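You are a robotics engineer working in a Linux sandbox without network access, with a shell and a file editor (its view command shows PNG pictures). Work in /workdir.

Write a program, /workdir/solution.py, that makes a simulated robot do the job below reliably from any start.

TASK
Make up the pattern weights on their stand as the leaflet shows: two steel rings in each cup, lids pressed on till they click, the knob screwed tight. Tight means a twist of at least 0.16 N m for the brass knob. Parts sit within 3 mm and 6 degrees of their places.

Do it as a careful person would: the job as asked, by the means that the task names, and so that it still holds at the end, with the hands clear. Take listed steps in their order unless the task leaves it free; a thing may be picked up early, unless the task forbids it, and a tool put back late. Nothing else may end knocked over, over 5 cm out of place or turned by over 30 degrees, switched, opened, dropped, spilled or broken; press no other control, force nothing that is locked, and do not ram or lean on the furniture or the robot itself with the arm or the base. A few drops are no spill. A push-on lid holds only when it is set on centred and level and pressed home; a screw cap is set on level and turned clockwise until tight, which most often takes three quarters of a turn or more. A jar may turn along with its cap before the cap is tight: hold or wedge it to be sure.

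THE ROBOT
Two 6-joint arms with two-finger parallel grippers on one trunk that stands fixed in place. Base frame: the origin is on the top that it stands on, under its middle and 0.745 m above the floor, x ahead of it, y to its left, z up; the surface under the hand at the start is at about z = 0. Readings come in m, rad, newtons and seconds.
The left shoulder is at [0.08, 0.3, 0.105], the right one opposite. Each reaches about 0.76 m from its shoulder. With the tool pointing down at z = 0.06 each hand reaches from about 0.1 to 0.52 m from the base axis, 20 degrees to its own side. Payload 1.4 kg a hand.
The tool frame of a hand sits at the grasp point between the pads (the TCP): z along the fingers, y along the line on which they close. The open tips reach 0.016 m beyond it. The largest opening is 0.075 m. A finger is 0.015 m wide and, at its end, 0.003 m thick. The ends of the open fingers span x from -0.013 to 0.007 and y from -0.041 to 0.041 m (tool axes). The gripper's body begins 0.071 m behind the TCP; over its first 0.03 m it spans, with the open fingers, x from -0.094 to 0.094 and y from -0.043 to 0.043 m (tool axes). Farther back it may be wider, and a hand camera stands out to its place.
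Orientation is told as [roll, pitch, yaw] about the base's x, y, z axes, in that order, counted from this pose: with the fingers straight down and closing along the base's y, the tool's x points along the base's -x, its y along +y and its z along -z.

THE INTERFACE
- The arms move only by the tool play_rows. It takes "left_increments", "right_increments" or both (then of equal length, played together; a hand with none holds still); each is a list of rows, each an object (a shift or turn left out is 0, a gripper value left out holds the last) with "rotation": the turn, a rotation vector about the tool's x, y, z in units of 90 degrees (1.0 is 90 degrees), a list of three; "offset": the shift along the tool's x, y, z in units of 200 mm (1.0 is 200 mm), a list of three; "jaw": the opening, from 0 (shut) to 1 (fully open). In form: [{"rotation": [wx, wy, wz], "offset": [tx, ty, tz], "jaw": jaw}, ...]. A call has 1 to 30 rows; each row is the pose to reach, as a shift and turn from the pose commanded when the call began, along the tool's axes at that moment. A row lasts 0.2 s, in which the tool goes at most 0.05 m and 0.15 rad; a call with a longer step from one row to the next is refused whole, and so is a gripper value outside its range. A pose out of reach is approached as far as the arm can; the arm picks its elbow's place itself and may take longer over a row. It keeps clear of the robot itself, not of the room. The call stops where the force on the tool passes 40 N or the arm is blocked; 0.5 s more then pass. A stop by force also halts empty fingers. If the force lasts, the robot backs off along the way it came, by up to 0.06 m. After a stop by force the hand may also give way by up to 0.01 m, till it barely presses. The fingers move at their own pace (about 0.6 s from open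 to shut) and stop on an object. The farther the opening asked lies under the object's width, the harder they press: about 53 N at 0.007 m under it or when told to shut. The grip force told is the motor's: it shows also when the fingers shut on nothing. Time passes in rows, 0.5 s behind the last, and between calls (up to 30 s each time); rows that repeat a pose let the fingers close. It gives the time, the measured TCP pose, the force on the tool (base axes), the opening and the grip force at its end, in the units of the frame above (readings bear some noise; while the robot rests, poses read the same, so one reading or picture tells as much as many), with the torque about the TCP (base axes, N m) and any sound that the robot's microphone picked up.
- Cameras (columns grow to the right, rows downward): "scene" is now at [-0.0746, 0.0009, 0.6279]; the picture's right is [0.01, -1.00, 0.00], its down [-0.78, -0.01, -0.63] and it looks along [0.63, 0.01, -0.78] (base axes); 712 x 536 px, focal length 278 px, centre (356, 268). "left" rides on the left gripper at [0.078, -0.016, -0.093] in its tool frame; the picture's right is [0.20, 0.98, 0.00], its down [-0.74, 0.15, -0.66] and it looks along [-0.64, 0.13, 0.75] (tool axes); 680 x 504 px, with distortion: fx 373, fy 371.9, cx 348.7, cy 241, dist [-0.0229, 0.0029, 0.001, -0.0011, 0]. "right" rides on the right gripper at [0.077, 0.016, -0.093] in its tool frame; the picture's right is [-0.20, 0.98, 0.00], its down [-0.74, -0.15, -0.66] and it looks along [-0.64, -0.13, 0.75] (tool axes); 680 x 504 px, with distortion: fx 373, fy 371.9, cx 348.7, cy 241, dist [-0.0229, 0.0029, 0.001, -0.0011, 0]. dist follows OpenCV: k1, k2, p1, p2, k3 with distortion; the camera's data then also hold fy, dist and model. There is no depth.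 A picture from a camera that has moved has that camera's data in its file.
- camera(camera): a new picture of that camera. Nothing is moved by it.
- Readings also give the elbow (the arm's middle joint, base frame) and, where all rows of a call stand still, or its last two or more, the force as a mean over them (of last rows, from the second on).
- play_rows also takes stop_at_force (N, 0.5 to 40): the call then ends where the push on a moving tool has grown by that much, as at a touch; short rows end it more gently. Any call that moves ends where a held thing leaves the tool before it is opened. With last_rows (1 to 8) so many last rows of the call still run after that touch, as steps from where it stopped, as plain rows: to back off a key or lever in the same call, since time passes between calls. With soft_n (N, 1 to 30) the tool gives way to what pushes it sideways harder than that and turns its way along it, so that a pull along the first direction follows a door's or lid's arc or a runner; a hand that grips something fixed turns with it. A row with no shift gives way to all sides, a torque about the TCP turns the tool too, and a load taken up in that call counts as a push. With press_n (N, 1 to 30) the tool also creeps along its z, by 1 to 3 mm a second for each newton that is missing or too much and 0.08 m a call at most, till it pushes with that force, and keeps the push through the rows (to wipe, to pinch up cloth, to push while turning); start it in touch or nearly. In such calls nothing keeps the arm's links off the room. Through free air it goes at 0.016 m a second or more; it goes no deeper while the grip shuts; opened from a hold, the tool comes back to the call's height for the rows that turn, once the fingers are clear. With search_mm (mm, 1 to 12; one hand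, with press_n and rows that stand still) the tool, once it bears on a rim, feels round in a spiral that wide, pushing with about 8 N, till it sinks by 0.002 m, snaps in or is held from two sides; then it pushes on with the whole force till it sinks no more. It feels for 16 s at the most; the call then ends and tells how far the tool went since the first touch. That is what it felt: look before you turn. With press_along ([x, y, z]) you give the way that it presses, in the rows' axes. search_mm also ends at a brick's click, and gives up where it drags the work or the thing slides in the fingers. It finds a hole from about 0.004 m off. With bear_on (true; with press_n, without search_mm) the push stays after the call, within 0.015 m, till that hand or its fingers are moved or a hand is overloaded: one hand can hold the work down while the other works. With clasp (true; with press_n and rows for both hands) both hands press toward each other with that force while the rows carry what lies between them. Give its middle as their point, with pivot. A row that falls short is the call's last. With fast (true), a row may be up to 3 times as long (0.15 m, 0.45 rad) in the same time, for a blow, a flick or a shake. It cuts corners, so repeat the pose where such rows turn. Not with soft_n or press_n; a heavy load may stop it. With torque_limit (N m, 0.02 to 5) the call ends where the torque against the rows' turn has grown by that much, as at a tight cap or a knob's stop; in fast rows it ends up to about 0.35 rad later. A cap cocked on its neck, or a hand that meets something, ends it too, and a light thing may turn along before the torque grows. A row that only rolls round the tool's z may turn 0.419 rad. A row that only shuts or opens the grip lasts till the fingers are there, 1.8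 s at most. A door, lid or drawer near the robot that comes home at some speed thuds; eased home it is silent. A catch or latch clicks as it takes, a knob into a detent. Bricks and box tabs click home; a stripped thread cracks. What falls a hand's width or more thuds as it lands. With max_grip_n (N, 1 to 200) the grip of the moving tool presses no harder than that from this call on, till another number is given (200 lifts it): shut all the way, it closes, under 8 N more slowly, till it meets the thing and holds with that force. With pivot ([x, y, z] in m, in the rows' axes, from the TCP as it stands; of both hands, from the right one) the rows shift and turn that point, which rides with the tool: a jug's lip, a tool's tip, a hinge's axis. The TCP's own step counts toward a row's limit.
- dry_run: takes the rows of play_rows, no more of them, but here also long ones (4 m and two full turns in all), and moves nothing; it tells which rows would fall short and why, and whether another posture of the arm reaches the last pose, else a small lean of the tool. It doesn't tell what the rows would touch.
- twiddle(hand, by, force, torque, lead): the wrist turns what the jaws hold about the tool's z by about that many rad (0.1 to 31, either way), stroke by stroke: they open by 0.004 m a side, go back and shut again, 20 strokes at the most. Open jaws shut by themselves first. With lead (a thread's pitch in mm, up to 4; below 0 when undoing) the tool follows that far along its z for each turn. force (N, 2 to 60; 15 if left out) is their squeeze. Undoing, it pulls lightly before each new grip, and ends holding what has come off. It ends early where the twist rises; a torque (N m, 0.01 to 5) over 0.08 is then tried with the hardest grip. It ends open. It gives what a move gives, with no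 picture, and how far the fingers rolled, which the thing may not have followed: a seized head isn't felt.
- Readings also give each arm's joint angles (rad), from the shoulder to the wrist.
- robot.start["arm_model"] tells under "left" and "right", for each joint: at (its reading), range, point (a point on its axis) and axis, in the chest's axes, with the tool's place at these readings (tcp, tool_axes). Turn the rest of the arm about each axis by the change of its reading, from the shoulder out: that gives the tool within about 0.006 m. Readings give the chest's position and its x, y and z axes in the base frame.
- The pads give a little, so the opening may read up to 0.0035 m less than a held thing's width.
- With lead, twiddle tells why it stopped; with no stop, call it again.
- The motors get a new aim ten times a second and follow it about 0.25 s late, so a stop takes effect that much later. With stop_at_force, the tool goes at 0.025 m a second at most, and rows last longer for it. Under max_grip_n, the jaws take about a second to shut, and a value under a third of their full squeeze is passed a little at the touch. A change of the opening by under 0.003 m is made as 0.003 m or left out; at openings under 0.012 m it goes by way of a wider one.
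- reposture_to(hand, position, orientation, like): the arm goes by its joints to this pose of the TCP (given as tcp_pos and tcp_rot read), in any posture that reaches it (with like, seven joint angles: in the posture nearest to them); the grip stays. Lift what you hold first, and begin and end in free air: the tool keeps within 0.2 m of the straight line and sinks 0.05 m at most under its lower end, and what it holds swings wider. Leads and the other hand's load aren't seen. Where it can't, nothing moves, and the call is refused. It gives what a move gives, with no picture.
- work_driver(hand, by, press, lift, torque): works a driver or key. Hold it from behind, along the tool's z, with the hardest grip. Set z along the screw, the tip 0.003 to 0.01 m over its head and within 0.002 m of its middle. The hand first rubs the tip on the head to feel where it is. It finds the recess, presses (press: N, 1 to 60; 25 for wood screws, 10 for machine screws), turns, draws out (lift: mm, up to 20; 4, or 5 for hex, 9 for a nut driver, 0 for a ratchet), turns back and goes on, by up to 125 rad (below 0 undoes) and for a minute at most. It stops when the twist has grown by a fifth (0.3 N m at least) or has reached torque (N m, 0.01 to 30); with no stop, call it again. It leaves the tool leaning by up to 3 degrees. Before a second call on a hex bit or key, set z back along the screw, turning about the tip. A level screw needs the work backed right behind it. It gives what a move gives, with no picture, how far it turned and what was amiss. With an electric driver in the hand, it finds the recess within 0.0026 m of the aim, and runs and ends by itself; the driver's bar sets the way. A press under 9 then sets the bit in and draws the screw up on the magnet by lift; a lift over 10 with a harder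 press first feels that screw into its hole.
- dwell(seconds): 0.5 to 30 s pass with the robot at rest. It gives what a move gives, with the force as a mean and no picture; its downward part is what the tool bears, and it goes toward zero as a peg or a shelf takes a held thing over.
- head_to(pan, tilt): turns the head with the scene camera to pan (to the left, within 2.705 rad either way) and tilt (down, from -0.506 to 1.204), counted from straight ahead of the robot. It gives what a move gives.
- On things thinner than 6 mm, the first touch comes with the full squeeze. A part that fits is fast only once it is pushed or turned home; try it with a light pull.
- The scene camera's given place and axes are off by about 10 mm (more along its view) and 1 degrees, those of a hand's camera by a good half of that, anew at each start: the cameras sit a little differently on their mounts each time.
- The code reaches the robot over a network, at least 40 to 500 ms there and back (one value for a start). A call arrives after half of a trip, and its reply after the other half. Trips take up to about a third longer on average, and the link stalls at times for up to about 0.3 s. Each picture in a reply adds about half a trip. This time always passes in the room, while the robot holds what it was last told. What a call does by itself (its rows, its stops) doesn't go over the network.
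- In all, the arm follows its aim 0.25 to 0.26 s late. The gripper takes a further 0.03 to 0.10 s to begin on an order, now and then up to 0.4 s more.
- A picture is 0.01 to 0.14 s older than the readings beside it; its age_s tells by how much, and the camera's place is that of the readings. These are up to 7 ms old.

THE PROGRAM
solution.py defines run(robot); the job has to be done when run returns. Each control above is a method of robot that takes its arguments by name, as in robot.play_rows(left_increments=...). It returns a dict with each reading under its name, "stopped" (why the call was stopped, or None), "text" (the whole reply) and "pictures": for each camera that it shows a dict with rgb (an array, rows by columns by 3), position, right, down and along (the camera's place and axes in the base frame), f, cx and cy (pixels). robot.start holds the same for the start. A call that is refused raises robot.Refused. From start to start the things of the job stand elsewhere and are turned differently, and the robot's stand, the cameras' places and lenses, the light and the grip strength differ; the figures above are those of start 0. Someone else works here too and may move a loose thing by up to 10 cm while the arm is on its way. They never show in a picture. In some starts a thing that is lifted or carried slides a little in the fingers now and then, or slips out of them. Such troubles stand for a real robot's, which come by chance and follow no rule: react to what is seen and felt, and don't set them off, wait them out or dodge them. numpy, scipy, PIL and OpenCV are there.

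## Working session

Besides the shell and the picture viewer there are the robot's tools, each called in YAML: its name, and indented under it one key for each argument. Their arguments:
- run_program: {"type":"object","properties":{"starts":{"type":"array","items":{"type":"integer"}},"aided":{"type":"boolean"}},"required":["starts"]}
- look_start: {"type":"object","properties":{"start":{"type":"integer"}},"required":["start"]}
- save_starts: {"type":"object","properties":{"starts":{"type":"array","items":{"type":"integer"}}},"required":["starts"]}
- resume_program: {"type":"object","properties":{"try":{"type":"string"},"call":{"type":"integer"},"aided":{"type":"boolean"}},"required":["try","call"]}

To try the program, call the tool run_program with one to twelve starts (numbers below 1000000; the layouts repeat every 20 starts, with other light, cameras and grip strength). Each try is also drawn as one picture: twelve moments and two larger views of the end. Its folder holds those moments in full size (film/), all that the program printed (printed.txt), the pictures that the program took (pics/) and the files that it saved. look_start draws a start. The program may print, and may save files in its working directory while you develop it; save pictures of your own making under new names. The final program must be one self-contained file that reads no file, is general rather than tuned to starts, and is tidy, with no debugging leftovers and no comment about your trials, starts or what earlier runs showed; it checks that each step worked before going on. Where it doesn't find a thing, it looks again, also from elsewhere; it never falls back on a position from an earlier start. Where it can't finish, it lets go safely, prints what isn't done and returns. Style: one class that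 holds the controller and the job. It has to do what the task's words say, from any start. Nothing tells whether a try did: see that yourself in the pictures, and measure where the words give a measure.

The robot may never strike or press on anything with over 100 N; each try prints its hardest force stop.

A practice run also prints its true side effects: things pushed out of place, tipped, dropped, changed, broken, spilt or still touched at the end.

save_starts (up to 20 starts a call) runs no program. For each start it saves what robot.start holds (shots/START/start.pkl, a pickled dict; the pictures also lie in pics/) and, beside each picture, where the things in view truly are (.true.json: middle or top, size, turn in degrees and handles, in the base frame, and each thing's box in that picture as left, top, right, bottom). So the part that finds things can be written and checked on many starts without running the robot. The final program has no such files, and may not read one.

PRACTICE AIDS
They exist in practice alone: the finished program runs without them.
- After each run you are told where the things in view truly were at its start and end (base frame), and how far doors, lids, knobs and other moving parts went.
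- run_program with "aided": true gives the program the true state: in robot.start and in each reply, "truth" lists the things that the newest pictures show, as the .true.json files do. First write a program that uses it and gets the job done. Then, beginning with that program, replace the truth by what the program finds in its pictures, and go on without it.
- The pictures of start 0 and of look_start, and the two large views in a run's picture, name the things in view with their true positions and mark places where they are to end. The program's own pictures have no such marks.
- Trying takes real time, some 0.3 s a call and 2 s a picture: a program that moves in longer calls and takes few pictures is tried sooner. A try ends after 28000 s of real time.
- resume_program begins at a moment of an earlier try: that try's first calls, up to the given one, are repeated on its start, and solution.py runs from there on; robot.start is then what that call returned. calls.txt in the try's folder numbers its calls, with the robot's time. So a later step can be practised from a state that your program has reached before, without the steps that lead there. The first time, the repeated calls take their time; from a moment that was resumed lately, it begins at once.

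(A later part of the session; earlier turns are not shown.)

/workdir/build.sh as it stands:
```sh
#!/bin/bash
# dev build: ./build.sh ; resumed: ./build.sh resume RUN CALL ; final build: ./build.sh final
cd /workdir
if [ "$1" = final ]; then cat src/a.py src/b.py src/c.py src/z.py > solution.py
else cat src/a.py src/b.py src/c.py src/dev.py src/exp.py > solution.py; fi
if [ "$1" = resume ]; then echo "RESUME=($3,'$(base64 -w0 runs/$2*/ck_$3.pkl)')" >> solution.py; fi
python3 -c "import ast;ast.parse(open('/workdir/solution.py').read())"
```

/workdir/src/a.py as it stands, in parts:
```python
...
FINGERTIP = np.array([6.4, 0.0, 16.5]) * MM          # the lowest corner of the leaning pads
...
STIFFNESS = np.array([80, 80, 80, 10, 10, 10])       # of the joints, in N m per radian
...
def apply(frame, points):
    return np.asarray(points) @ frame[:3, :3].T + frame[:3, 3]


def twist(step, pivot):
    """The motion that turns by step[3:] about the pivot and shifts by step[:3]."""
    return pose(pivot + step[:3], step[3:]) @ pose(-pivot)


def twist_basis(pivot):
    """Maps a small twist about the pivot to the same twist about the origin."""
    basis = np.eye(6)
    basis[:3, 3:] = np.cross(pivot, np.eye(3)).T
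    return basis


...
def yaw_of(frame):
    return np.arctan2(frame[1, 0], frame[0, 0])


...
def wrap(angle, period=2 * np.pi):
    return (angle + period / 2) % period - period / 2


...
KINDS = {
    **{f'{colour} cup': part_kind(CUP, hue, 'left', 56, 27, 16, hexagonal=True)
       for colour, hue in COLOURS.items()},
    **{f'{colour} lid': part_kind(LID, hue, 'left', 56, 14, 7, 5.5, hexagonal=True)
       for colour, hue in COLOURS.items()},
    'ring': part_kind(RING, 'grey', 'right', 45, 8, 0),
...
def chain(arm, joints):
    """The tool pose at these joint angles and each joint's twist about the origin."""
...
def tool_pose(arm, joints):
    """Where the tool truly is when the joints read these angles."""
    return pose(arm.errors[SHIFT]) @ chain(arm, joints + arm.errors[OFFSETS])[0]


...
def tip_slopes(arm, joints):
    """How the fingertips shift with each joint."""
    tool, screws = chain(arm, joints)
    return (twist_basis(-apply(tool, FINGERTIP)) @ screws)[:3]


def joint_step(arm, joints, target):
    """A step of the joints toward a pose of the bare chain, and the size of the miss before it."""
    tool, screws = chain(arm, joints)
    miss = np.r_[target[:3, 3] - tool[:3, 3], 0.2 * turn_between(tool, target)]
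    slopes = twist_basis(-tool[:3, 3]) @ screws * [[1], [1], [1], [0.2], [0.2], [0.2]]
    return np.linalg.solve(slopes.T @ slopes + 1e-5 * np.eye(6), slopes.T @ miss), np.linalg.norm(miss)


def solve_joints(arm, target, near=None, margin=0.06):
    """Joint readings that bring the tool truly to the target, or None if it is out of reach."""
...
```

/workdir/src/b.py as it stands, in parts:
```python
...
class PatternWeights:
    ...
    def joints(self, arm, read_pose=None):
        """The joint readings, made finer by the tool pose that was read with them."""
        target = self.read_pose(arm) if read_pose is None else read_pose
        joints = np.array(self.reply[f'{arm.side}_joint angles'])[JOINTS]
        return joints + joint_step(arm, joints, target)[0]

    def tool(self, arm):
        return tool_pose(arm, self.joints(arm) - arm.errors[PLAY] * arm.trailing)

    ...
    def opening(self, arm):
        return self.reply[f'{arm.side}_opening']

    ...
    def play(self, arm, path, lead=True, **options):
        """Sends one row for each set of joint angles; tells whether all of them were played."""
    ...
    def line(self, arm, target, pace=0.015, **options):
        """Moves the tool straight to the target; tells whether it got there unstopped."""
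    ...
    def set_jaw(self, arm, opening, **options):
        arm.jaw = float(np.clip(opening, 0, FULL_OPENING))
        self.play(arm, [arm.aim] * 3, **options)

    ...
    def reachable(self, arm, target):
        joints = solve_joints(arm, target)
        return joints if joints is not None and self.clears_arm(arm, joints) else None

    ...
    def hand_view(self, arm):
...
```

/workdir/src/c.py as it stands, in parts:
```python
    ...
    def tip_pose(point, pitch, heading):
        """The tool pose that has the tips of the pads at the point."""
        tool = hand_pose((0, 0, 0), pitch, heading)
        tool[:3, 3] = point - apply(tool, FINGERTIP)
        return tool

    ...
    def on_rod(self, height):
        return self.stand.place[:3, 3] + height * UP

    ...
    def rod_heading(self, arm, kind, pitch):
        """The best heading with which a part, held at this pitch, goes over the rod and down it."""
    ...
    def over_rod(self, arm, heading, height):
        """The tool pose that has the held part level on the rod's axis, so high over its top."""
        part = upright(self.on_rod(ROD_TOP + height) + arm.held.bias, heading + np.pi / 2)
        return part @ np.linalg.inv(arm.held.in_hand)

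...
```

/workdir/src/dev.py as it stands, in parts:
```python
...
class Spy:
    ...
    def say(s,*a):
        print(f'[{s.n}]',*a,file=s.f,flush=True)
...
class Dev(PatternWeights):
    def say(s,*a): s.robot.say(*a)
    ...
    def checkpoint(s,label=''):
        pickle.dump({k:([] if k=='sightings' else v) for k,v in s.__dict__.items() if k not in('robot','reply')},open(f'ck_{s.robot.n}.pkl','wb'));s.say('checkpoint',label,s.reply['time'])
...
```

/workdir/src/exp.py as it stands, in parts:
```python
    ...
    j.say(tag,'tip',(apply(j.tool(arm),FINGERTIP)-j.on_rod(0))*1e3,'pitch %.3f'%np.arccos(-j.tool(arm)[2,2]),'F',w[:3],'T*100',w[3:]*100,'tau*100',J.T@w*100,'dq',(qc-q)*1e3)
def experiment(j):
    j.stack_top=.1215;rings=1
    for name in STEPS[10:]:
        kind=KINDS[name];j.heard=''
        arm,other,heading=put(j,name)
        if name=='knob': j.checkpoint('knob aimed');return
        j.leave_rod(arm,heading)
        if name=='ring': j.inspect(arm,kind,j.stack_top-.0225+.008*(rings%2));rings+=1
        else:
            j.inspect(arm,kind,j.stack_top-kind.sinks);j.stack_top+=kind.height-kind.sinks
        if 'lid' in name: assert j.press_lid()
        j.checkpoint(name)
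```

View /workdir/my/t.png

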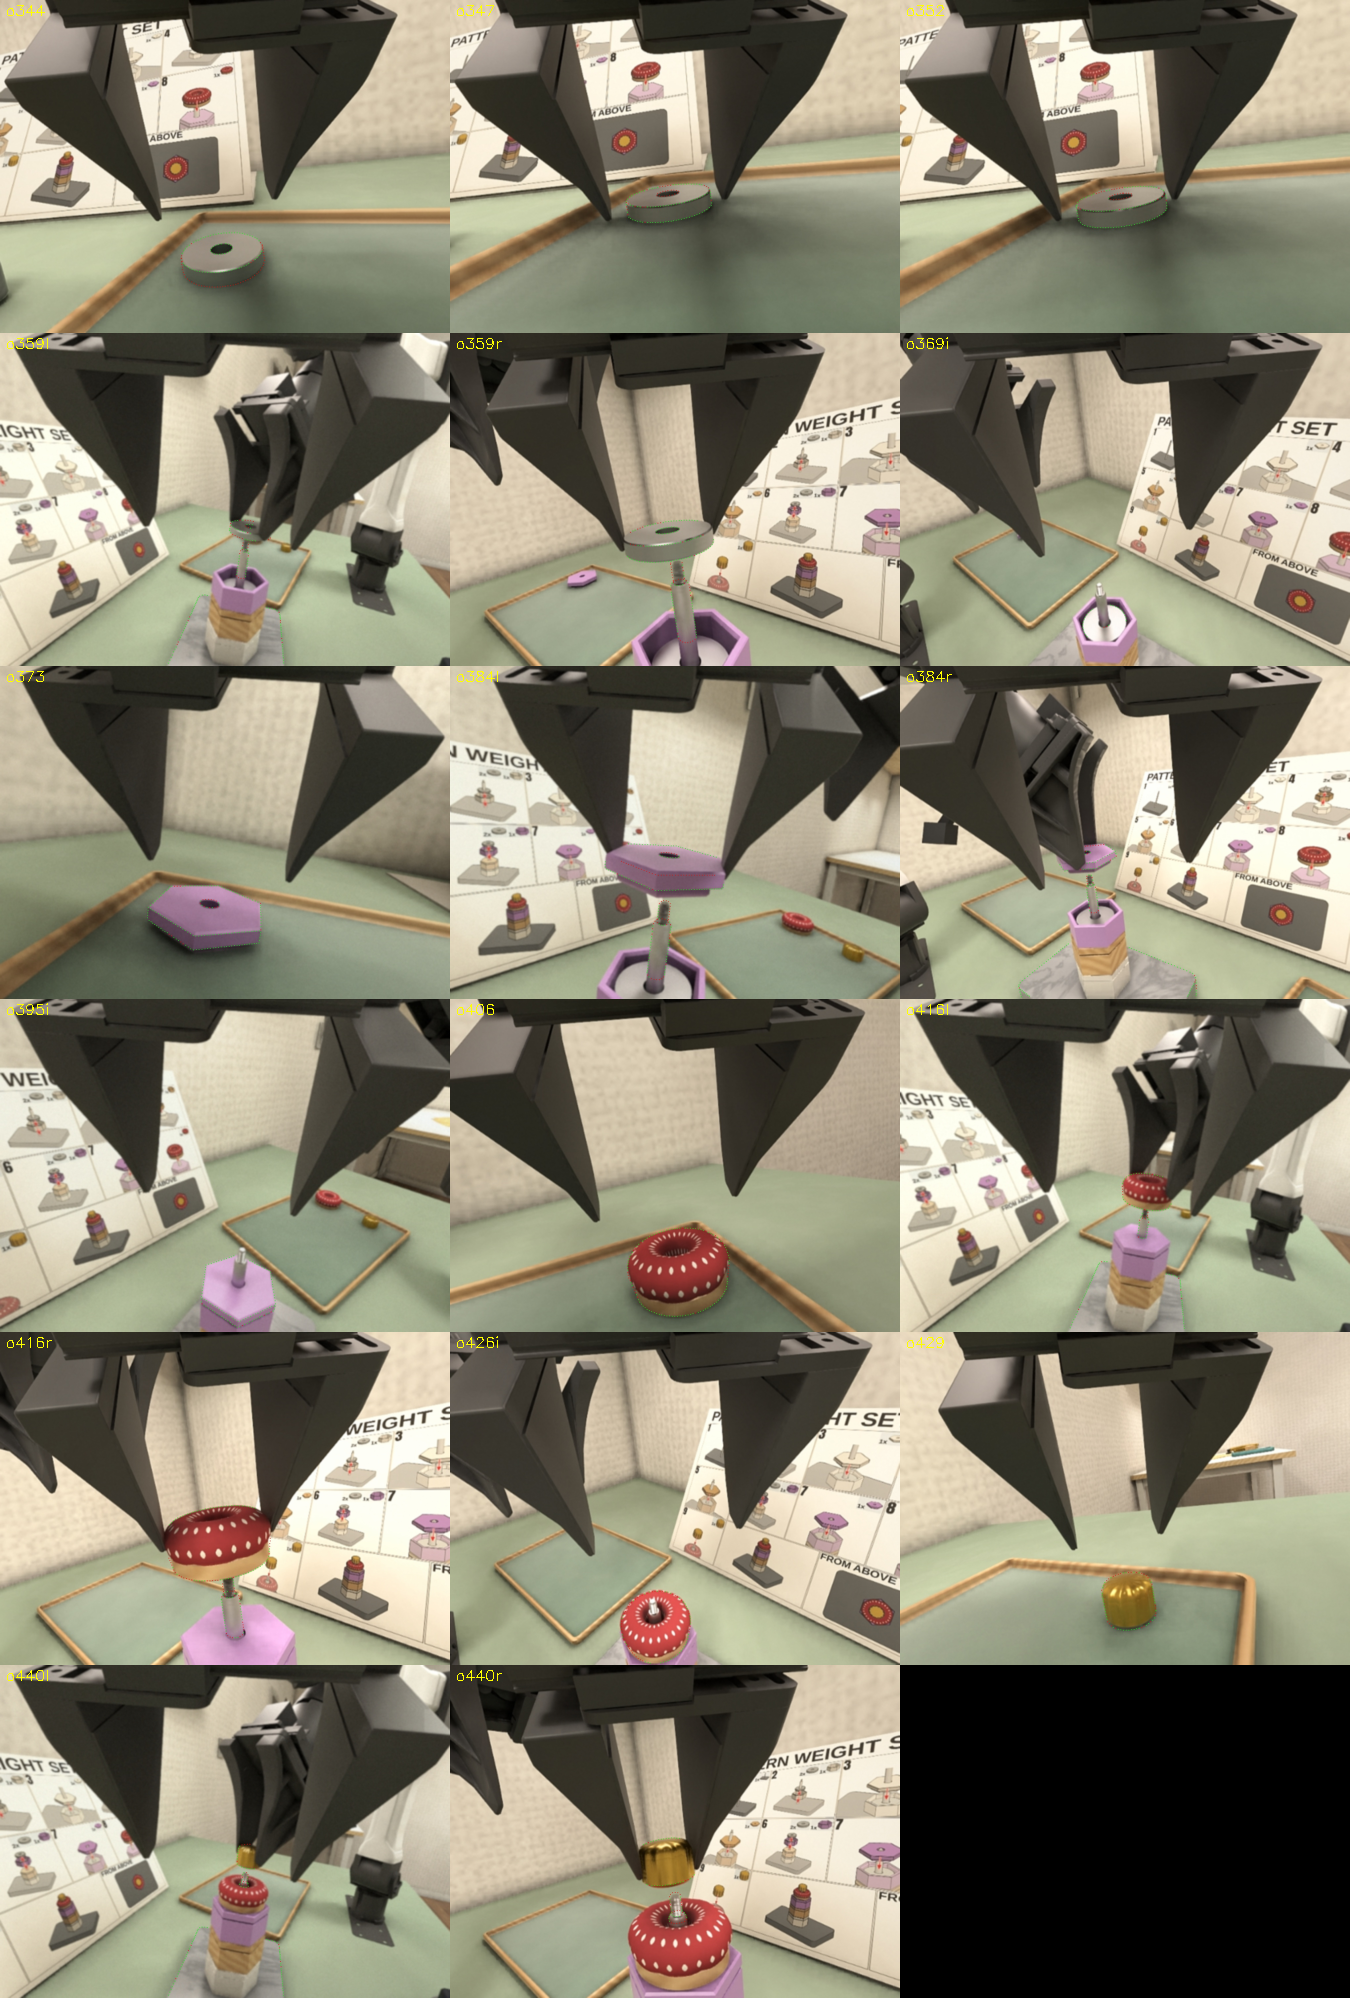

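```bash
cd /workdir
python3 - <<'E'
p='src/exp.py';s=open(p).read()
s=s[:s.index('def experiment')]+'''
def knob(j,arm,tag):
    k=[t for t in j.reply.get('truth',[]) if 'knob' in t['name'] or 'stand' in t['name']]
    T=j.tool(arm);q=j.joints(arm);qc=q
    for _ in range(5): qc=qc+joint_step(arm,qc,arm.command)[0]
    j.say(tag,'h %.1f'%np.degrees(wrap(yaw_of(T)+np.pi)),'tip',(apply(T,FINGERTIP)-j.on_rod(0))*1e3,'F',j.reply['right_force'],'Tz',j.reply['right_torque'][2],'dq',(qc-q)*1e3,'o',j.opening(arm),j.reply['right_gripper_force'],[((np.array(t['centre'])*1e3).round().astype(int).tolist(),t['yaw'],t['tilt']) for t in k])
def circle(j,arm,centre,angle,pace=.06,sink=0,**o):
    start=tool_pose(arm,arm.aim);n=int(abs(angle)/pace)+1;path=[arm.aim]
    for s in np.arange(1,n+1)/n: path.append(solve_joints(arm,twist(np.r_[0,0,-sink*s,0,0,angle*s],centre)@start,path[-1],0.0))
    return j.play(arm,path[1:]+path[-1:],**o)
def experiment(j):
    arm=j.arms['right'];h=j.rod_heading(arm,KINDS['knob'],.7)
    j.say('ok headings',[round(d,1) for d in np.arange(-2,2,.1) if j.reachable(arm,j.tip_pose(j.on_rod(.17),.7,h+d)) is not None])
    j.hand_view(j.arms['left']);knob(j,arm,'start')
    for z in (.003,0,-.003,-.006,-.009):
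        j.line(arm,j.over_rod(arm,h,z),.004,stop_at_force=6);knob(j,arm,'low %.0f'%(z*1e3))
    v=j.hand_view(j.arms['left']);knob(j,arm,'seen');j.checkpoint('on')
    for k in range(4):
        c=apply(j.tool(arm),arm.held.in_hand[:3,3])
        circle(j,arm,c,-.15,.03);knob(j,arm,'turn')
    j.hand_view(j.arms['left']);knob(j,arm,'seen');j.hand_view(arm);j.checkpoint('turned')
    j.set_jaw(arm,.038);j.hand_view(arm);knob(j,arm,'open')
'''
open(p,'w').write(s)
E
./build.sh resume 023 442
```

```text
(no output)
```

resume_program:
  try: "023_start17"
  call: 442
  aided: true

```text
start 17: the program ran to its end; ended at 1343 s after 15 calls; force stops 0; side effects: none; picture: runs/024_start17/film.png
truly, at the start (base frame, m): weight stand middle [0.338, 0.038, 0.083], turned -100.0 degrees; weight cup middle [0.267, 0.246, 0.018], turned -81.0 degrees; steel ring middle [0.271, -0.152, 0.009], turned -97.0 degrees; steel ring middle [0.366, -0.164, 0.009], turned -97.0 degrees; steel ring middle [0.263, -0.224, 0.009], turned -97.0 degrees; steel ring middle [0.357, -0.235, 0.009], turned -97.0 degrees; weight cup middle [0.252, 0.337, 0.018], turned -81.0 degrees; steel ring middle [0.254, -0.295, 0.009], turned -97.0 degrees; steel ring middle [0.348, -0.307, 0.009], turned -97.0 degrees; ring pincushion middle [0.34, -0.375, 0.018], turned -97.0 degrees; weight lid middle [0.35, 0.353, 0.012], turned -81.0 degrees; weight lid middle [0.366, 0.262, 0.012], turned -81.0 degrees; weight lid middle [0.335, 0.444, 0.012], turned -81.0 degrees; brass knob middle [0.246, -0.364, 0.015], turned -97.0 degrees; cup tray middle [0.301, 0.345, 0.007], turned -81.0 degrees; ring tray middle [0.308, -0.263, 0.007], turned -97.0 degrees
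truly, at the end (base frame, m): weight stand middle [0.259, 0.035, 0.083], turned -78.0 degrees; weight cup middle [0.259, 0.035, 0.037], turned 163.0 degrees; weight cup middle [0.258, 0.035, 0.072], turned 165.0 degrees; weight cup middle [0.259, 0.034, 0.108], turned 163.0 degrees; ring pincushion middle [0.259, 0.034, 0.143], turned -21.0 degrees; weight lid middle [0.259, 0.035, 0.052], turned -137.0 degrees; weight lid middle [0.258, 0.034, 0.087], turned -136.0 degrees; weight lid middle [0.259, 0.034, 0.123], turned -137.0 degrees; brass knob middle [0.259, 0.035, 0.17], turned -12.0 degrees; cup tray middle [0.301, 0.345, 0.007], turned -81.0 degrees; pattern weight set leaflet middle [0.566, 0.048, 0.133], turned -86.0 degrees; ring tray middle [0.309, -0.263, 0.007], turned -97.0 degrees
```

```bash
cd /workdir && cat runs/024_start17/log.txt | cut -c1-280; ls runs/024_start17/pics
```

```text
[442] ok headings [np.float64(-1.2), np.float64(-1.1), np.float64(-1.0), np.float64(-0.9), np.float64(-0.8), np.float64(-0.7), np.float64(-0.6), np.float64(-0.5), np.float64(-0.4), np.float64(-0.3), np.float64(-0.2), np.float64(-0.1), np.float64(0.0), np.float64(0.1), np.float64(
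[443] start h 59.9 tip [  1.   -1.3 178.2] F [0.4, 0.2, -1.4] Tz -0.02 dq [-0.2 -0.3 -0.2 -1.   0.7 -2. ] o 0.0264 40.6 [([259, 35, 83], -78.0, 0), ([258, 35, 186], 20.0, 4)]
[444] low 3 h 60.3 tip [  1.2  -1.8 168.4] F [0.1, 1.2, 0.4] Tz -0.02 dq [ -0.   -8.6   9.1 -12.8  -0.2   0.8] o 0.0264 40.6 [([259, 35, 83], -78.0, 0), ([258, 35, 176], 21.0, 4)]
[445] low 0 h 60.4 tip [  1.   -1.5 165.8] F [0.9, 1.2, -0.8] Tz -0.01 dq [ -0.4 -11.9  13.2 -16.2   1.1   1.8] o 0.0264 39.9 [([259, 35, 83], -78.0, 0), ([258, 35, 174], 21.0, 4)]
[446] low -3 h 59.9 tip [  1.7  -1.6 163. ] F [1.1, 1.3, 0.3] Tz 0.03 dq [ -0.8 -12.1  13.6 -15.6  -5.   -4.4] o 0.0264 40.6 [([259, 35, 83], -78.0, 0), ([259, 35, 171], 22.0, 0)]
[447] low -6 h 59.9 tip [  1.4  -1.4 162.9] F [1.0, 1.0, 0.7] Tz 0.0 dq [ -0.8  -9.5  20.5 -20.9  -3.2  -4.1] o 0.0264 40.7 [([259, 35, 83], -78.0, 0), ([259, 35, 171], 22.0, 0)]
[448] low -9 h 59.8 tip [  1.8  -1.5 162.7] F [0.9, -0.4, 2.5] Tz 0.02 dq [  0.7  -4.5  23.4 -21.8  -2.   -3.9] o 0.0264 40.7 [([259, 35, 83], -78.0, 0), ([259, 35, 171], 22.0, 0)]
[449] seen h 59.8 tip [  1.8  -1.5 162.7] F [0.9, -0.4, 2.5] Tz 0.02 dq [  0.7  -4.5  23.4 -21.8  -2.   -3.9] o 0.0264 40.7 [([259, 35, 83], -78.0, 0), ([259, 35, 171], 22.0, 0)]
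[449] checkpoint on 1328.1
[450] turn h 51.3 tip [  1.4  -1.2 163.1] F [0.1, -2.4, -1.1] Tz 0.02 dq [ 6.6 17.9 -5.5  8.2 10.9  6. ] o 0.0264 40.4 [([259, 35, 83], -78.0, 0), ([259, 35, 171], 13.0, 0)]
[451] turn h 42.5 tip [  1.4  -1.  163. ] F [0.8, -2.7, -0.7] Tz 0.02 dq [ 5.9 18.  -6.4  9.4  8.6  5.5] o 0.0264 40.2 [([259, 35, 83], -78.0, 0), ([259, 35, 170], 5.0, 0)]
[452] turn h 33.8 tip [  1.3  -1.2 162.7] F [1.1, -2.8, -2.4] Tz 0.05 dq [ 4.8 19.3 -8.8 10.3  5.1  4.4] o 0.0264 40.1 [([259, 35, 83], -78.0, 0), ([259, 35, 170], -4.0, 0)]
[453] turn h 25.3 tip [  1.3  -1.2 162.7] F [-1.3, -2.6, -2.8] Tz 0.03 dq [ 4.8 19.6 -9.2 10.1  4.8  6.8] o 0.0264 40.2 [([259, 35, 83], -78.0, 0), ([259, 35, 170], -12.0, 0)]
[454] seen h 25.3 tip [  1.3  -1.2 162.7] F [-1.3, -2.6, -2.8] Tz 0.03 dq [ 4.8 19.6 -9.2 10.1  4.8  6.8] o 0.0264 40.2 [([259, 35, 83], -78.0, 0), ([259, 35, 170], -12.0, 0)]
[455] checkpoint turned 1338.4
[457] open h 25.3 tip [  1.5   0.1 163.1] F [0.7, -1.3, -0.9] Tz 0.01 dq [ 4.2 14.4 -2.4  8.2  4.4  6.2] o 0.0384 0.1 [([259, 35, 83], -78.0, 0), ([259, 35, 170], -12.0, 0)]
[457] end 1341.8 44.241291522979736
506_left.json
506_left.png
512_left.json
512_left.png
518_left.json
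518_left.png
519_right.json
519_right.png
521_right.json
521_right.png
```

```bash
cd /workdir && head -1 runs/024_start17/log.txt | sed 's/np.float64//g' | tail -c 150; python3 - <<'E'
p='src/exp.py';s=open(p).read()
s=s[:s.index('def experiment')]+'''
def experiment(j):
    arm=j.arms['right'];h=j.rod_heading(arm,KINDS['knob'],.7)
    c=apply(j.tool(arm),arm.held.in_hand[:3,3]);j.hand_view(j.arms['left'])
    def to(hd,z,**o):
        h0=yaw_of(tool_pose(arm,arm.aim))+np.pi;n=int(abs(wrap(hd-h0))/o.pop('pace'))+1;path=[arm.aim]
        for s in np.arange(1,n+1)/n: path.append(solve_joints(arm,j.tip_pose([*c[:2],z],.7,h0+wrap(hd-h0)*s),path[-1],0.0))
        return j.play(arm,path[1:]+path[-1:],**o)
    def yaw(): return [t for t in j.reply['truth'] if 'knob' in t['name']][0]['yaw']
    for k in range(14):
        j.set_jaw(arm,.04)
        to(h+.8,.165,pace=.11);knob(j,arm,'back')
        j.set_jaw(arm,0,max_grip_n=10);knob(j,arm,'shut');y=yaw();j.checkpoint(k)
        to(h+.65,.165,pace=.05);knob(j,arm,'begun')
        to(h-.8,.165,pace=.06);knob(j,arm,'turned')
        if abs(wrap(np.radians(y-yaw())))<1.2: break
    j.hand_view(j.arms['left']);j.hand_view(arm)
'''
open(p,'w').write(s)
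E
./build.sh resume 024 455
```

```text
7), (-0.6), (-0.5), (-0.4), (-0.3), (-0.2), (-0.1), (0.0), (0.1), (0.2), (0.3), (0.4), (0.5), (0.6), (0.7), (0.8), (0.9), (1.0), (1.1), (1.2), (1.3)]
```

resume_program:
  try: "024_start17"
  call: 455
  aided: true

```text
start 17: the program ran to its end; ended at 1576 s after 73 calls; force stops 0; side effects: weights knob is still touched; picture: runs/025_start17/film.png
truly, at the start (base frame, m): weight stand middle [0.338, 0.038, 0.083], turned -100.0 degrees; weight cup middle [0.267, 0.246, 0.018], turned -81.0 degrees; steel ring middle [0.271, -0.152, 0.009], turned -97.0 degrees; steel ring middle [0.366, -0.164, 0.009], turned -97.0 degrees; steel ring middle [0.263, -0.224, 0.009], turned -97.0 degrees; steel ring middle [0.357, -0.235, 0.009], turned -97.0 degrees; weight cup middle [0.252, 0.337, 0.018], turned -81.0 degrees; steel ring middle [0.254, -0.295, 0.009], turned -97.0 degrees; steel ring middle [0.348, -0.307, 0.009], turned -97.0 degrees; ring pincushion middle [0.34, -0.375, 0.018], turned -97.0 degrees; weight lid middle [0.35, 0.353, 0.012], turned -81.0 degrees; weight lid middle [0.366, 0.262, 0.012], turned -81.0 degrees; weight lid middle [0.335, 0.444, 0.012], turned -81.0 degrees; brass knob middle [0.246, -0.364, 0.015], turned -97.0 degrees; cup tray middle [0.301, 0.345, 0.007], turned -81.0 degrees; ring tray middle [0.308, -0.263, 0.007], turned -97.0 degrees
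truly, at the end (base frame, m): weight stand middle [0.259, 0.035, 0.083], turned -78.0 degrees; weight cup middle [0.259, 0.035, 0.037], turned 163.0 degrees; weight cup middle [0.258, 0.035, 0.072], turned 165.0 degrees; weight cup middle [0.259, 0.034, 0.108], turned 163.0 degrees; ring pincushion middle [0.259, 0.034, 0.143], turned -21.0 degrees; weight lid middle [0.259, 0.035, 0.052], turned -137.0 degrees; weight lid middle [0.258, 0.035, 0.087], turned -136.0 degrees; weight lid middle [0.259, 0.034, 0.123], turned -137.0 degrees; brass knob middle [0.259, 0.035, 0.167], turned -95.0 degrees; cup tray middle [0.301, 0.345, 0.007], turned -81.0 degrees; pattern weight set leaflet middle [0.566, 0.048, 0.133], turned -86.0 degrees; ring tray middle [0.309, -0.263, 0.007], turned -97.0 degrees
```

```bash
cd /workdir && cat runs/025_start17/log.txt | cut -c1-220; ls runs/025_start17/pics
```

```text
[458] back h 107.1 tip [  3.8   3.  170.9] F [-2.4, -0.2, -1.3] Tz 0.03 dq [-5.6 17.7 -7.4 24.4 -4.2 -4.5] o 0.0404 0.1 [([259, 35, 83], -78.0, 0), ([259, 35, 170], -12.0, 0)]
[459] shut h 106.3 tip [  1.4   1.6 171.1] F [-2.3, -0.8, 0.1] Tz -0.02 dq [-2.8 15.7 -3.4 10.8  7.4 -6.3] o 0.0272 10.6 [([259, 35, 83], -78.0, 0), ([259, 35, 170], -12.0, 0)]
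[459] checkpoint 0 1348.7
[460] begun h 97.8 tip [  1.3   2.  170.4] F [1.5, -0.2, 2.1] Tz 0.08 dq [  5.4  -2.6  18.6 -10.3  23.6   8.6] o 0.0264 7.0 [([259, 35, 83], -78.0, 0), ([259, 35, 170], -13.0, 0)]
[461] turned h 14.1 tip [  4.1  -0.6 170.2] F [0.1, -2.7, -0.5] Tz 0.04 dq [ 4.6 19.  -9.1 14.7  0.5 14.9] o 0.0264 7.5 [([259, 35, 83], -78.0, 0), ([259, 35, 170], -95.0, 0)]
[463] back h 106.7 tip [  4.2   3.5 171.4] F [-1.7, 0.2, -0.9] Tz -0.01 dq [-3.8 15.5 -4.  24.2 -1.4 -9. ] o 0.0396 0.0 [([259, 35, 83], -78.0, 0), ([259, 35, 170], -95.0, 0)]
[464] shut h 106.5 tip [  1.2   1.9 171.2] F [-1.8, -0.1, -0.3] Tz -0.03 dq [-2.  13.4 -0.4  7.5 11.4 -1.7] o 0.0272 14.1 [([259, 35, 83], -78.0, 0), ([259, 35, 170], -95.0, 0)]
[464] checkpoint 1 1365.5
[465] begun h 97.8 tip [  0.7   2.6 170.9] F [1.6, 0.3, 2.3] Tz 0.02 dq [  4.5  -2.8  19.9 -10.3  25.6   7.9] o 0.0272 13.8 [([259, 35, 83], -78.0, 0), ([259, 35, 170], -103.0, 0)]
[466] turned h 14.0 tip [  4.5  -0.3 170.9] F [0.3, -1.5, 0.2] Tz 0.04 dq [ 5.3 18.3 -6.1 13.9  0.1 15.6] o 0.0272 13.3 [([259, 35, 83], -78.0, 0), ([259, 35, 170], 174.0, 0)]
[468] back h 107.1 tip [  4.    3.  170.8] F [-1.5, -0.9, -1.6] Tz -0.03 dq [-5.3 16.5 -6.  23.2 -4.7 -3.6] o 0.04 0.0 [([259, 35, 83], -78.0, 0), ([259, 35, 170], 174.0, 0)]
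[469] shut h 106.5 tip [  1.6   1.9 170.6] F [-1.4, -0.5, 0.7] Tz -0.04 dq [-2.7 12.8 -1.6  9.4  8.4 -2.7] o 0.0264 8.2 [([259, 35, 83], -78.0, 0), ([259, 35, 170], 174.0, 0)]
[469] checkpoint 2 1382.0
[470] begun h 97.9 tip [  1.3   2.2 170.1] F [0.5, 0.9, 2.0] Tz 0.0 dq [  4.6  -4.6  20.5 -12.2  22.6   9.7] o 0.0264 7.1 [([259, 35, 83], -78.0, 0), ([259, 35, 170], 168.0, 0)]
[471] turned h 14.3 tip [  4.3  -0.7 170. ] F [-0.1, -3.5, 0.0] Tz 0.06 dq [ 4.1 17.8 -8.7 13.9 -1.6 15.9] o 0.0264 8.4 [([259, 35, 83], -78.0, 0), ([259, 35, 170], 85.0, 0)]
[473] back h 106.9 tip [  4.    3.3 171.2] F [-2.3, -0.5, -1.3] Tz -0.04 dq [-5.5 15.9 -4.2 23.2 -4.6 -5.9] o 0.0404 0.1 [([259, 35, 83], -78.0, 0), ([259, 35, 170], 85.0, 0)]
[474] shut h 106.5 tip [  1.3   2.4 171.2] F [-1.3, -0.7, -0.4] Tz -0.06 dq [-5.8 15.2 -2.3 12.7  3.8 -7.6] o 0.0272 13.7 [([259, 35, 83], -78.0, 0), ([259, 35, 170], 85.0, 0)]
[474] checkpoint 3 1398.7
[475] begun h 97.5 tip [  1.    3.1 170.9] F [1.1, 0.5, 2.3] Tz 0.01 dq [ 7.1 -0.1 13.8 -1.2 30.5  3.1] o 0.0272 13.4 [([259, 35, 83], -78.0, 0), ([259, 35, 170], 76.0, 0)]
[476] turned h 14.1 tip [  4.9  -0.3 170.9] F [1.8, -3.1, -0.5] Tz -0.01 dq [ 7.4 19.2 -6.8 16.2  3.6 19.8] o 0.0272 13.5 [([259, 35, 83], -78.0, 0), ([259, 35, 169], -7.0, 0)]
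[478] back h 106.9 tip [  4.2   3.  170.5] F [-0.4, -0.5, -1.4] Tz -0.05 dq [ -3.5  19.3 -12.2  30.   -2.   -6. ] o 0.04 0.2 [([259, 35, 83], -78.0, 0), ([259, 35, 169], -7.0, 0)]
[479] shut h 106.3 tip [  1.4   1.9 171.1] F [-2.2, -0.8, 0.3] Tz -0.02 dq [-2.8 15.7 -3.8 12.2  8.1 -6.9] o 0.0264 8.4 [([259, 35, 83], -78.0, 0), ([259, 35, 169], -7.0, 0)]
[479] checkpoint 4 1415.4
[480] begun h 97.7 tip [  1.    2.  170.4] F [0.0, -1.5, -0.3] Tz 0.07 dq [ 3.3  4.4  9.3 -0.3 18.6  1.9] o 0.0264 8.0 [([259, 35, 83], -78.0, 0), ([259, 35, 169], -13.0, 0)]
[481] turned h 14.3 tip [  4.1  -0.7 170.5] F [0.2, -1.3, -1.4] Tz 0.03 dq [  5.3  20.8 -10.2  16.1   2.3  18.7] o 0.0264 7.8 [([259, 35, 83], -78.0, 0), ([259, 35, 169], -95.0, 0)]
[483] back h 106.8 tip [  4.1   3.1 171.2] F [-0.5, -0.5, -0.4] Tz -0.02 dq [-1.9 14.  -2.8 20.3  2.7 -3.3] o 0.0404 0.0 [([259, 35, 83], -78.0, 0), ([259, 35, 169], -95.0, 0)]
[484] shut h 106.4 tip [  1.2   2.  170.9] F [-1.6, -0.8, -0.4] Tz 0.0 dq [-3.  14.2 -2.7 10.7  9.8 -4.6] o 0.0272 13.5 [([259, 35, 83], -78.0, 0), ([259, 35, 169], -95.0, 0)]
[484] checkpoint 5 1432.2
[485] begun h 97.7 tip [  1.1   2.8 170.6] F [0.5, -1.2, 1.8] Tz 0.04 dq [ 5.2 -0.4 14.5 -3.3 25.7  5. ] o 0.0272 14.3 [([259, 35, 83], -78.0, 0), ([259, 35, 169], -104.0, 0)]
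[486] turned h 14.2 tip [  4.8  -0.6 170.4] F [0.4, -3.4, -0.1] Tz 0.03 dq [ 4.9 17.2 -6.5 13.4 -2.3 15.8] o 0.0272 13.8 [([259, 35, 83], -78.0, 0), ([259, 35, 169], 173.0, 0)]
[488] back h 106.9 tip [  3.8   3.8 171.6] F [-0.5, -0.5, -0.5] Tz -0.01 dq [-5.5 16.3 -4.4 25.1 -2.3 -8.1] o 0.04 0.1 [([259, 35, 83], -78.0, 0), ([259, 35, 169], 173.0, 0)]
[489] shut h 106.4 tip [  1.4   1.8 170.9] F [-1.0, -1.1, 0.8] Tz 0.01 dq [-1.2 15.5 -5.  12.3 12.2 -3.9] o 0.0264 12.8 [([259, 35, 83], -78.0, 0), ([259, 35, 169], 173.0, 0)]
[489] checkpoint 6 1449.0
[490] begun h 97.6 tip [  1.1   2.1 171.1] F [1.5, 0.9, 2.6] Tz 0.04 dq [  7.5  -4.2  22.8 -14.1  28.5   7.6] o 0.0264 12.1 [([259, 35, 83], -78.0, 0), ([259, 35, 169], 166.0, 0)]
[491] turned h 14.3 tip [  4.3  -0.6 170.7] F [-0.4, -3.1, 0.5] Tz 0.06 dq [ 4.2 17.7 -5.6 12.  -0.9 16.6] o 0.0264 12.0 [([259, 35, 83], -78.0, 0), ([259, 35, 169], 84.0, 0)]
[493] back h 106.9 tip [  4.2   3.7 170.8] F [-0.9, -1.3, -1.3] Tz 0.01 dq [-1.7 16.2 -8.7 28.6  4.6 -4.6] o 0.04 0.1 [([259, 35, 83], -78.0, 0), ([259, 35, 169], 84.0, 0)]
[494] shut h 106.3 tip [  0.8   2.3 171.4] F [-1.8, -0.6, 0.3] Tz 0.03 dq [-1.7 14.  -1.8 10.4 15.  -5.7] o 0.0272 10.1 [([259, 35, 83], -78.0, 0), ([259, 35, 169], 83.0, 0)]
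[494] checkpoint 7 1465.6
[495] begun h 98.2 tip [  0.9   3.2 171.3] F [1.1, -0.7, 2.4] Tz 0.07 dq [ 5.2  2.1 12.8 -0.2 28.6  9.1] o 0.0268 8.8 [([259, 35, 83], -78.0, 0), ([259, 35, 169], 74.0, 0)]
[496] turned h 13.9 tip [  5.4   0.2 171.7] F [0.1, -2.8, 0.2] Tz 0.04 dq [ 6.2 21.7 -9.5 22.  -1.1 19.3] o 0.0268 8.2 [([259, 35, 83], -78.0, 0), ([259, 35, 168], -9.0, 0)]
[498] back h 106.9 tip [  4.4   3.8 170.9] F [-0.6, 0.0, -0.7] Tz -0.01 dq [ -5.8  22.4 -15.7  37.9  -6.1 -12.5] o 0.0396 0.0 [([259, 35, 83], -78.0, 0), ([259, 35, 168], -9.0, 0)]
[499] shut h 106.4 tip [  1.1   3.1 170.5] F [-0.8, 0.2, -0.5] Tz 0.0 dq [-3.7 15.1 -7.1 18.8 11.5 -8. ] o 0.0264 10.3 [([259, 35, 83], -78.0, 0), ([259, 35, 168], -9.0, 0)]
[499] checkpoint 8 1482.3
[500] begun h 98.1 tip [  1.2   3.7 170. ] F [1.6, 0.6, 1.3] Tz 0.09 dq [ 3.1  0.7  9.6  4.8 24.1  6.2] o 0.0264 9.3 [([259, 35, 83], -78.0, 0), ([259, 35, 168], -15.0, 0)]
[501] turned h 14.2 tip [  5.8  -0.  170. ] F [1.5, -1.9, -0.6] Tz 0.03 dq [  4.6  26.2 -23.7  35.1  -6.3  23. ] o 0.0264 9.4 [([259, 35, 83], -78.0, 0), ([259, 35, 168], -96.0, 0)]
[503] back h 106.8 tip [  4.1   3.4 170.7] F [-1.9, -1.2, -0.6] Tz -0.04 dq [-4.2 17.6 -9.4 28.7 -2.1 -7.8] o 0.0404 0.1 [([259, 35, 83], -78.0, 0), ([259, 35, 168], -96.0, 0)]
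[504] shut h 106.3 tip [  1.3   1.6 171.1] F [-1.7, -0.6, 0.4] Tz -0.02 dq [-2.9 12.5  1.6  4.9  8.1 -4. ] o 0.0272 13.8 [([259, 35, 83], -78.0, 0), ([259, 35, 168], -97.0, 0)]
[504] checkpoint 9 1499.3
[505] begun h 97.6 tip [  1.2   2.3 170.8] F [1.0, -0.2, 3.3] Tz 0.07 dq [ 6.5  0.4 14.6 -4.8 26.3  4.1] o 0.0272 13.5 [([259, 35, 83], -78.0, 0), ([259, 35, 168], -106.0, 0)]
[506] turned h 14.1 tip [  4.2  -0.6 170.4] F [0.0, -3.5, -1.0] Tz 0.01 dq [ 5.1 19.2 -8.6 14.9  1.2 16.4] o 0.0272 13.6 [([259, 35, 83], -78.0, 0), ([259, 35, 168], 171.0, 0)]
[508] back h 106.9 tip [  4.1   3.3 171.7] F [-0.5, 0.1, -0.5] Tz -0.02 dq [-3.4 15.6 -2.8 21.7  0.2 -4.5] o 0.04 0.1 [([259, 35, 83], -78.0, 0), ([259, 35, 168], 171.0, 0)]
[509] shut h 106.4 tip [  1.4   2.3 171.5] F [-0.4, 0.2, -0.6] Tz 0.02 dq [-2.6 14.8 -1.8 11.7 10.6 -5.2] o 0.0264 9.4 [([259, 35, 83], -78.0, 0), ([259, 35, 168], 171.0, 0)]
[509] checkpoint 10 1516.0
[510] begun h 97.8 tip [  0.9   2.6 171.2] F [0.8, 0.3, 2.7] Tz 0.05 dq [ 4.8  0.2 16.5 -5.5 25.2  5.2] o 0.0264 7.5 [([259, 35, 83], -78.0, 0), ([259, 35, 168], 165.0, 0)]
[511] turned h 14.2 tip [  4.7  -0.6 170.5] F [0.5, -1.9, 0.3] Tz 0.03 dq [  3.9  25.  -17.7  24.9  -3.5  19.5] o 0.0264 7.6 [([259, 35, 83], -78.0, 0), ([259, 35, 168], 85.0, 0)]
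[513] back h 106.9 tip [  4.5   3.7 171.3] F [-0.3, 0.5, 0.1] Tz -0.02 dq [ -5.8  23.3 -15.4  37.8  -6.9 -12.4] o 0.0404 0.0 [([259, 35, 83], -78.0, 0), ([259, 35, 168], 85.0, 0)]
[514] shut h 106.5 tip [  1.3   1.7 170.3] F [-1.4, -1.1, 1.0] Tz 0.01 dq [-4.3 17.3 -8.  15.   5.2 -5.1] o 0.0272 14.1 [([259, 35, 83], -78.0, 0), ([259, 35, 168], 84.0, 0)]
[514] checkpoint 11 1532.8
[515] begun h 97.6 tip [  1.    2.4 170. ] F [1.7, -0.9, 3.0] Tz 0.06 dq [ 6.1  0.7 11.1 -1.8 26.6  4.6] o 0.0272 14.4 [([259, 35, 83], -78.0, 0), ([259, 35, 168], 76.0, 0)]
[516] turned h 14.2 tip [  4.3  -0.6 170. ] F [1.0, -3.2, -0.9] Tz 0.05 dq [ 2.2 18.  -9.9 14.9 -5.9 13.5] o 0.0272 14.0 [([259, 35, 83], -78.0, 0), ([259, 35, 167], -7.0, 0)]
[518] back h 106.8 tip [  3.7   3.3 170.6] F [-1.3, 0.1, -0.4] Tz -0.01 dq [ -4.6  21.4 -15.2  33.3  -1.7  -9.7] o 0.04 0.1 [([259, 35, 83], -78.0, 0), ([259, 35, 167], -7.0, 0)]
[519] shut h 106.3 tip [  1.    2.3 171.1] F [-1.5, -1.4, -0.2] Tz -0.04 dq [-4.7 15.3 -3.2 12.9  7.1 -8.8] o 0.0264 7.3 [([259, 35, 83], -78.0, 0), ([259, 35, 167], -7.0, 0)]
[519] checkpoint 12 1549.7
[520] begun h 98.0 tip [  1.    2.5 170.8] F [1.4, 0.7, 2.2] Tz 0.02 dq [ 2.   3.2 11.9 -1.4 18.5  4.4] o 0.0264 7.3 [([259, 35, 83], -78.0, 0), ([259, 35, 167], -14.0, 0)]
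[521] turned h 14.0 tip [  4.6  -0.3 170. ] F [1.3, -2.2, 0.9] Tz 0.03 dq [  1.1  20.2 -14.4  20.4  -9.5  11.5] o 0.0264 6.6 [([259, 35, 83], -78.0, 0), ([259, 35, 167], -95.0, 0)]
[523] back h 107.0 tip [  4.    3.9 170.3] F [-1.7, -1.8, -1.6] Tz -0.01 dq [ -5.2  19.9 -14.9  35.3  -1.9  -7.7] o 0.0404 0.0 [([259, 35, 83], -78.0, 0), ([259, 35, 167], -95.0, 0)]
[524] shut h 106.5 tip [  0.6   3.3 171.4] F [-0.7, 0.8, 0.4] Tz -0.02 dq [-4.1 13.9 -2.6 14.1 14.4 -5.4] o 0.0264 5.6 [([259, 35, 83], -78.0, 0), ([259, 35, 167], -95.0, 0)]
[524] checkpoint 13 1566.4
[525]   ! play_rows {} stopped in row 1 (right hand): the held thing left the tool; the commanded pose is now the measured one []
[525] begun h 105.9 tip [ -2.5  11.  176.7] F [1.1, 1.2, 1.3] Tz 0.03 dq [0. 0. 0. 0. 0. 0.] o 0.0008 0.1 [([259, 35, 83], -78.0, 0), ([259, 35, 167], -95.0, 0)]
[526] turned h 11.3 tip [ 12.    6.6 174.9] F [1.5, 0.0, -0.2] Tz 0.0 dq [  9.8  20.5 -10.9  58.5 -20.2   8.2] o 0.0008 0.0 [([259, 35, 83], -78.0, 0), ([259, 35, 167], -95.0, 0)]
[528] end 1574.7 388.5023202896118
520_right.json
520_right.png
521_left.json
521_left.png
595_left.json
595_left.png
596_right.json
596_right.png
```

```bash
cd /workdir
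python3 - <<'E'
p='src/exp.py';s=open(p).read()
s=s[:s.index('def experiment')]+'''
def cmd(j,arm,tag):
    q=j.joints(arm);T,S=chain(arm,q);w=np.r_[j.reply[arm.side+'_force'],j.reply[arm.side+'_torque']];J=twist_basis(-T[:3,3])@S
    qc=q
    for _ in range(5): qc=qc+joint_step(arm,qc,arm.command)[0]
    e=-J.T@w/STIFFNESS
    j.say(tag,'tip',(apply(j.tool(arm),FINGERTIP)-j.on_rod(0))*1e3,'mine',(qc-q)*1e3,'felt',e*1e3,'felt-mine mm',tip_slopes(arm,q)@(e-qc+q)*1e3)
def experiment(j):
    arm=j.arms['right'];h=j.rod_heading(arm,KINDS['knob'],.7)
    cmd(j,arm,'start')
    for k in range(3): j.play(arm,[arm.aim]*(1+4*k));cmd(j,arm,'still')
    for z in (.003,0,-.003,-.006,-.009):
        j.line(arm,j.over_rod(arm,h,z),.004,stop_at_force=6);cmd(j,arm,'low %.0f'%(z*1e3))
    j.say(j.reply['text'])
    for k in range(3): j.play(arm,[arm.aim]*5);cmd(j,arm,'still')
    j.say(j.reply['text'])
    c=apply(j.tool(arm),arm.held.in_hand[:3,3])
    circle(j,arm,c,-.15,.03);cmd(j,arm,'turn')
    j.play(arm,[arm.aim]*5);cmd(j,arm,'still')
    j.set_jaw(arm,.038);cmd(j,arm,'open')
    j.play(arm,[arm.aim]*5);cmd(j,arm,'still')
    circle(j,arm,c,.5,.1);cmd(j,arm,'back')
    j.play(arm,[arm.aim]*5);cmd(j,arm,'still')
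'''
open(p,'w').write(s)
E
./build.sh resume 023 442
```

```text
(no output)
```

resume_program:
  try: "023_start17"
  call: 442
  aided: true

```text
start 17: the program ran to its end; ended at 1353 s after 17 calls; force stops 0; side effects: none; picture: runs/026_start17/film.png
truly, at the start (base frame, m): weight stand middle [0.338, 0.038, 0.083], turned -100.0 degrees; weight cup middle [0.267, 0.246, 0.018], turned -81.0 degrees; steel ring middle [0.271, -0.152, 0.009], turned -97.0 degrees; steel ring middle [0.366, -0.164, 0.009], turned -97.0 degrees; steel ring middle [0.263, -0.224, 0.009], turned -97.0 degrees; steel ring middle [0.357, -0.235, 0.009], turned -97.0 degrees; weight cup middle [0.252, 0.337, 0.018], turned -81.0 degrees; steel ring middle [0.254, -0.295, 0.009], turned -97.0 degrees; steel ring middle [0.348, -0.307, 0.009], turned -97.0 degrees; ring pincushion middle [0.34, -0.375, 0.018], turned -97.0 degrees; weight lid middle [0.35, 0.353, 0.012], turned -81.0 degrees; weight lid middle [0.366, 0.262, 0.012], turned -81.0 degrees; weight lid middle [0.335, 0.444, 0.012], turned -81.0 degrees; brass knob middle [0.246, -0.364, 0.015], turned -97.0 degrees; cup tray middle [0.301, 0.345, 0.007], turned -81.0 degrees; ring tray middle [0.308, -0.263, 0.007], turned -97.0 degrees
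truly, at the end (base frame, m): weight stand middle [0.259, 0.035, 0.083], turned -78.0 degrees; weight cup middle [0.259, 0.035, 0.037], turned 163.0 degrees; weight cup middle [0.258, 0.035, 0.072], turned 165.0 degrees; weight cup middle [0.259, 0.034, 0.108], turned 163.0 degrees; ring pincushion middle [0.258, 0.034, 0.143], turned -21.0 degrees; weight lid middle [0.259, 0.035, 0.052], turned -137.0 degrees; weight lid middle [0.258, 0.034, 0.087], turned -136.0 degrees; weight lid middle [0.259, 0.034, 0.123], turned -137.0 degrees; brass knob middle [0.259, 0.035, 0.171], turned 12.0 degrees; cup tray middle [0.301, 0.345, 0.007], turned -81.0 degrees; pattern weight set leaflet middle [0.566, 0.048, 0.133], turned -86.0 degrees; ring tray middle [0.309, -0.263, 0.007], turned -97.0 degrees
```

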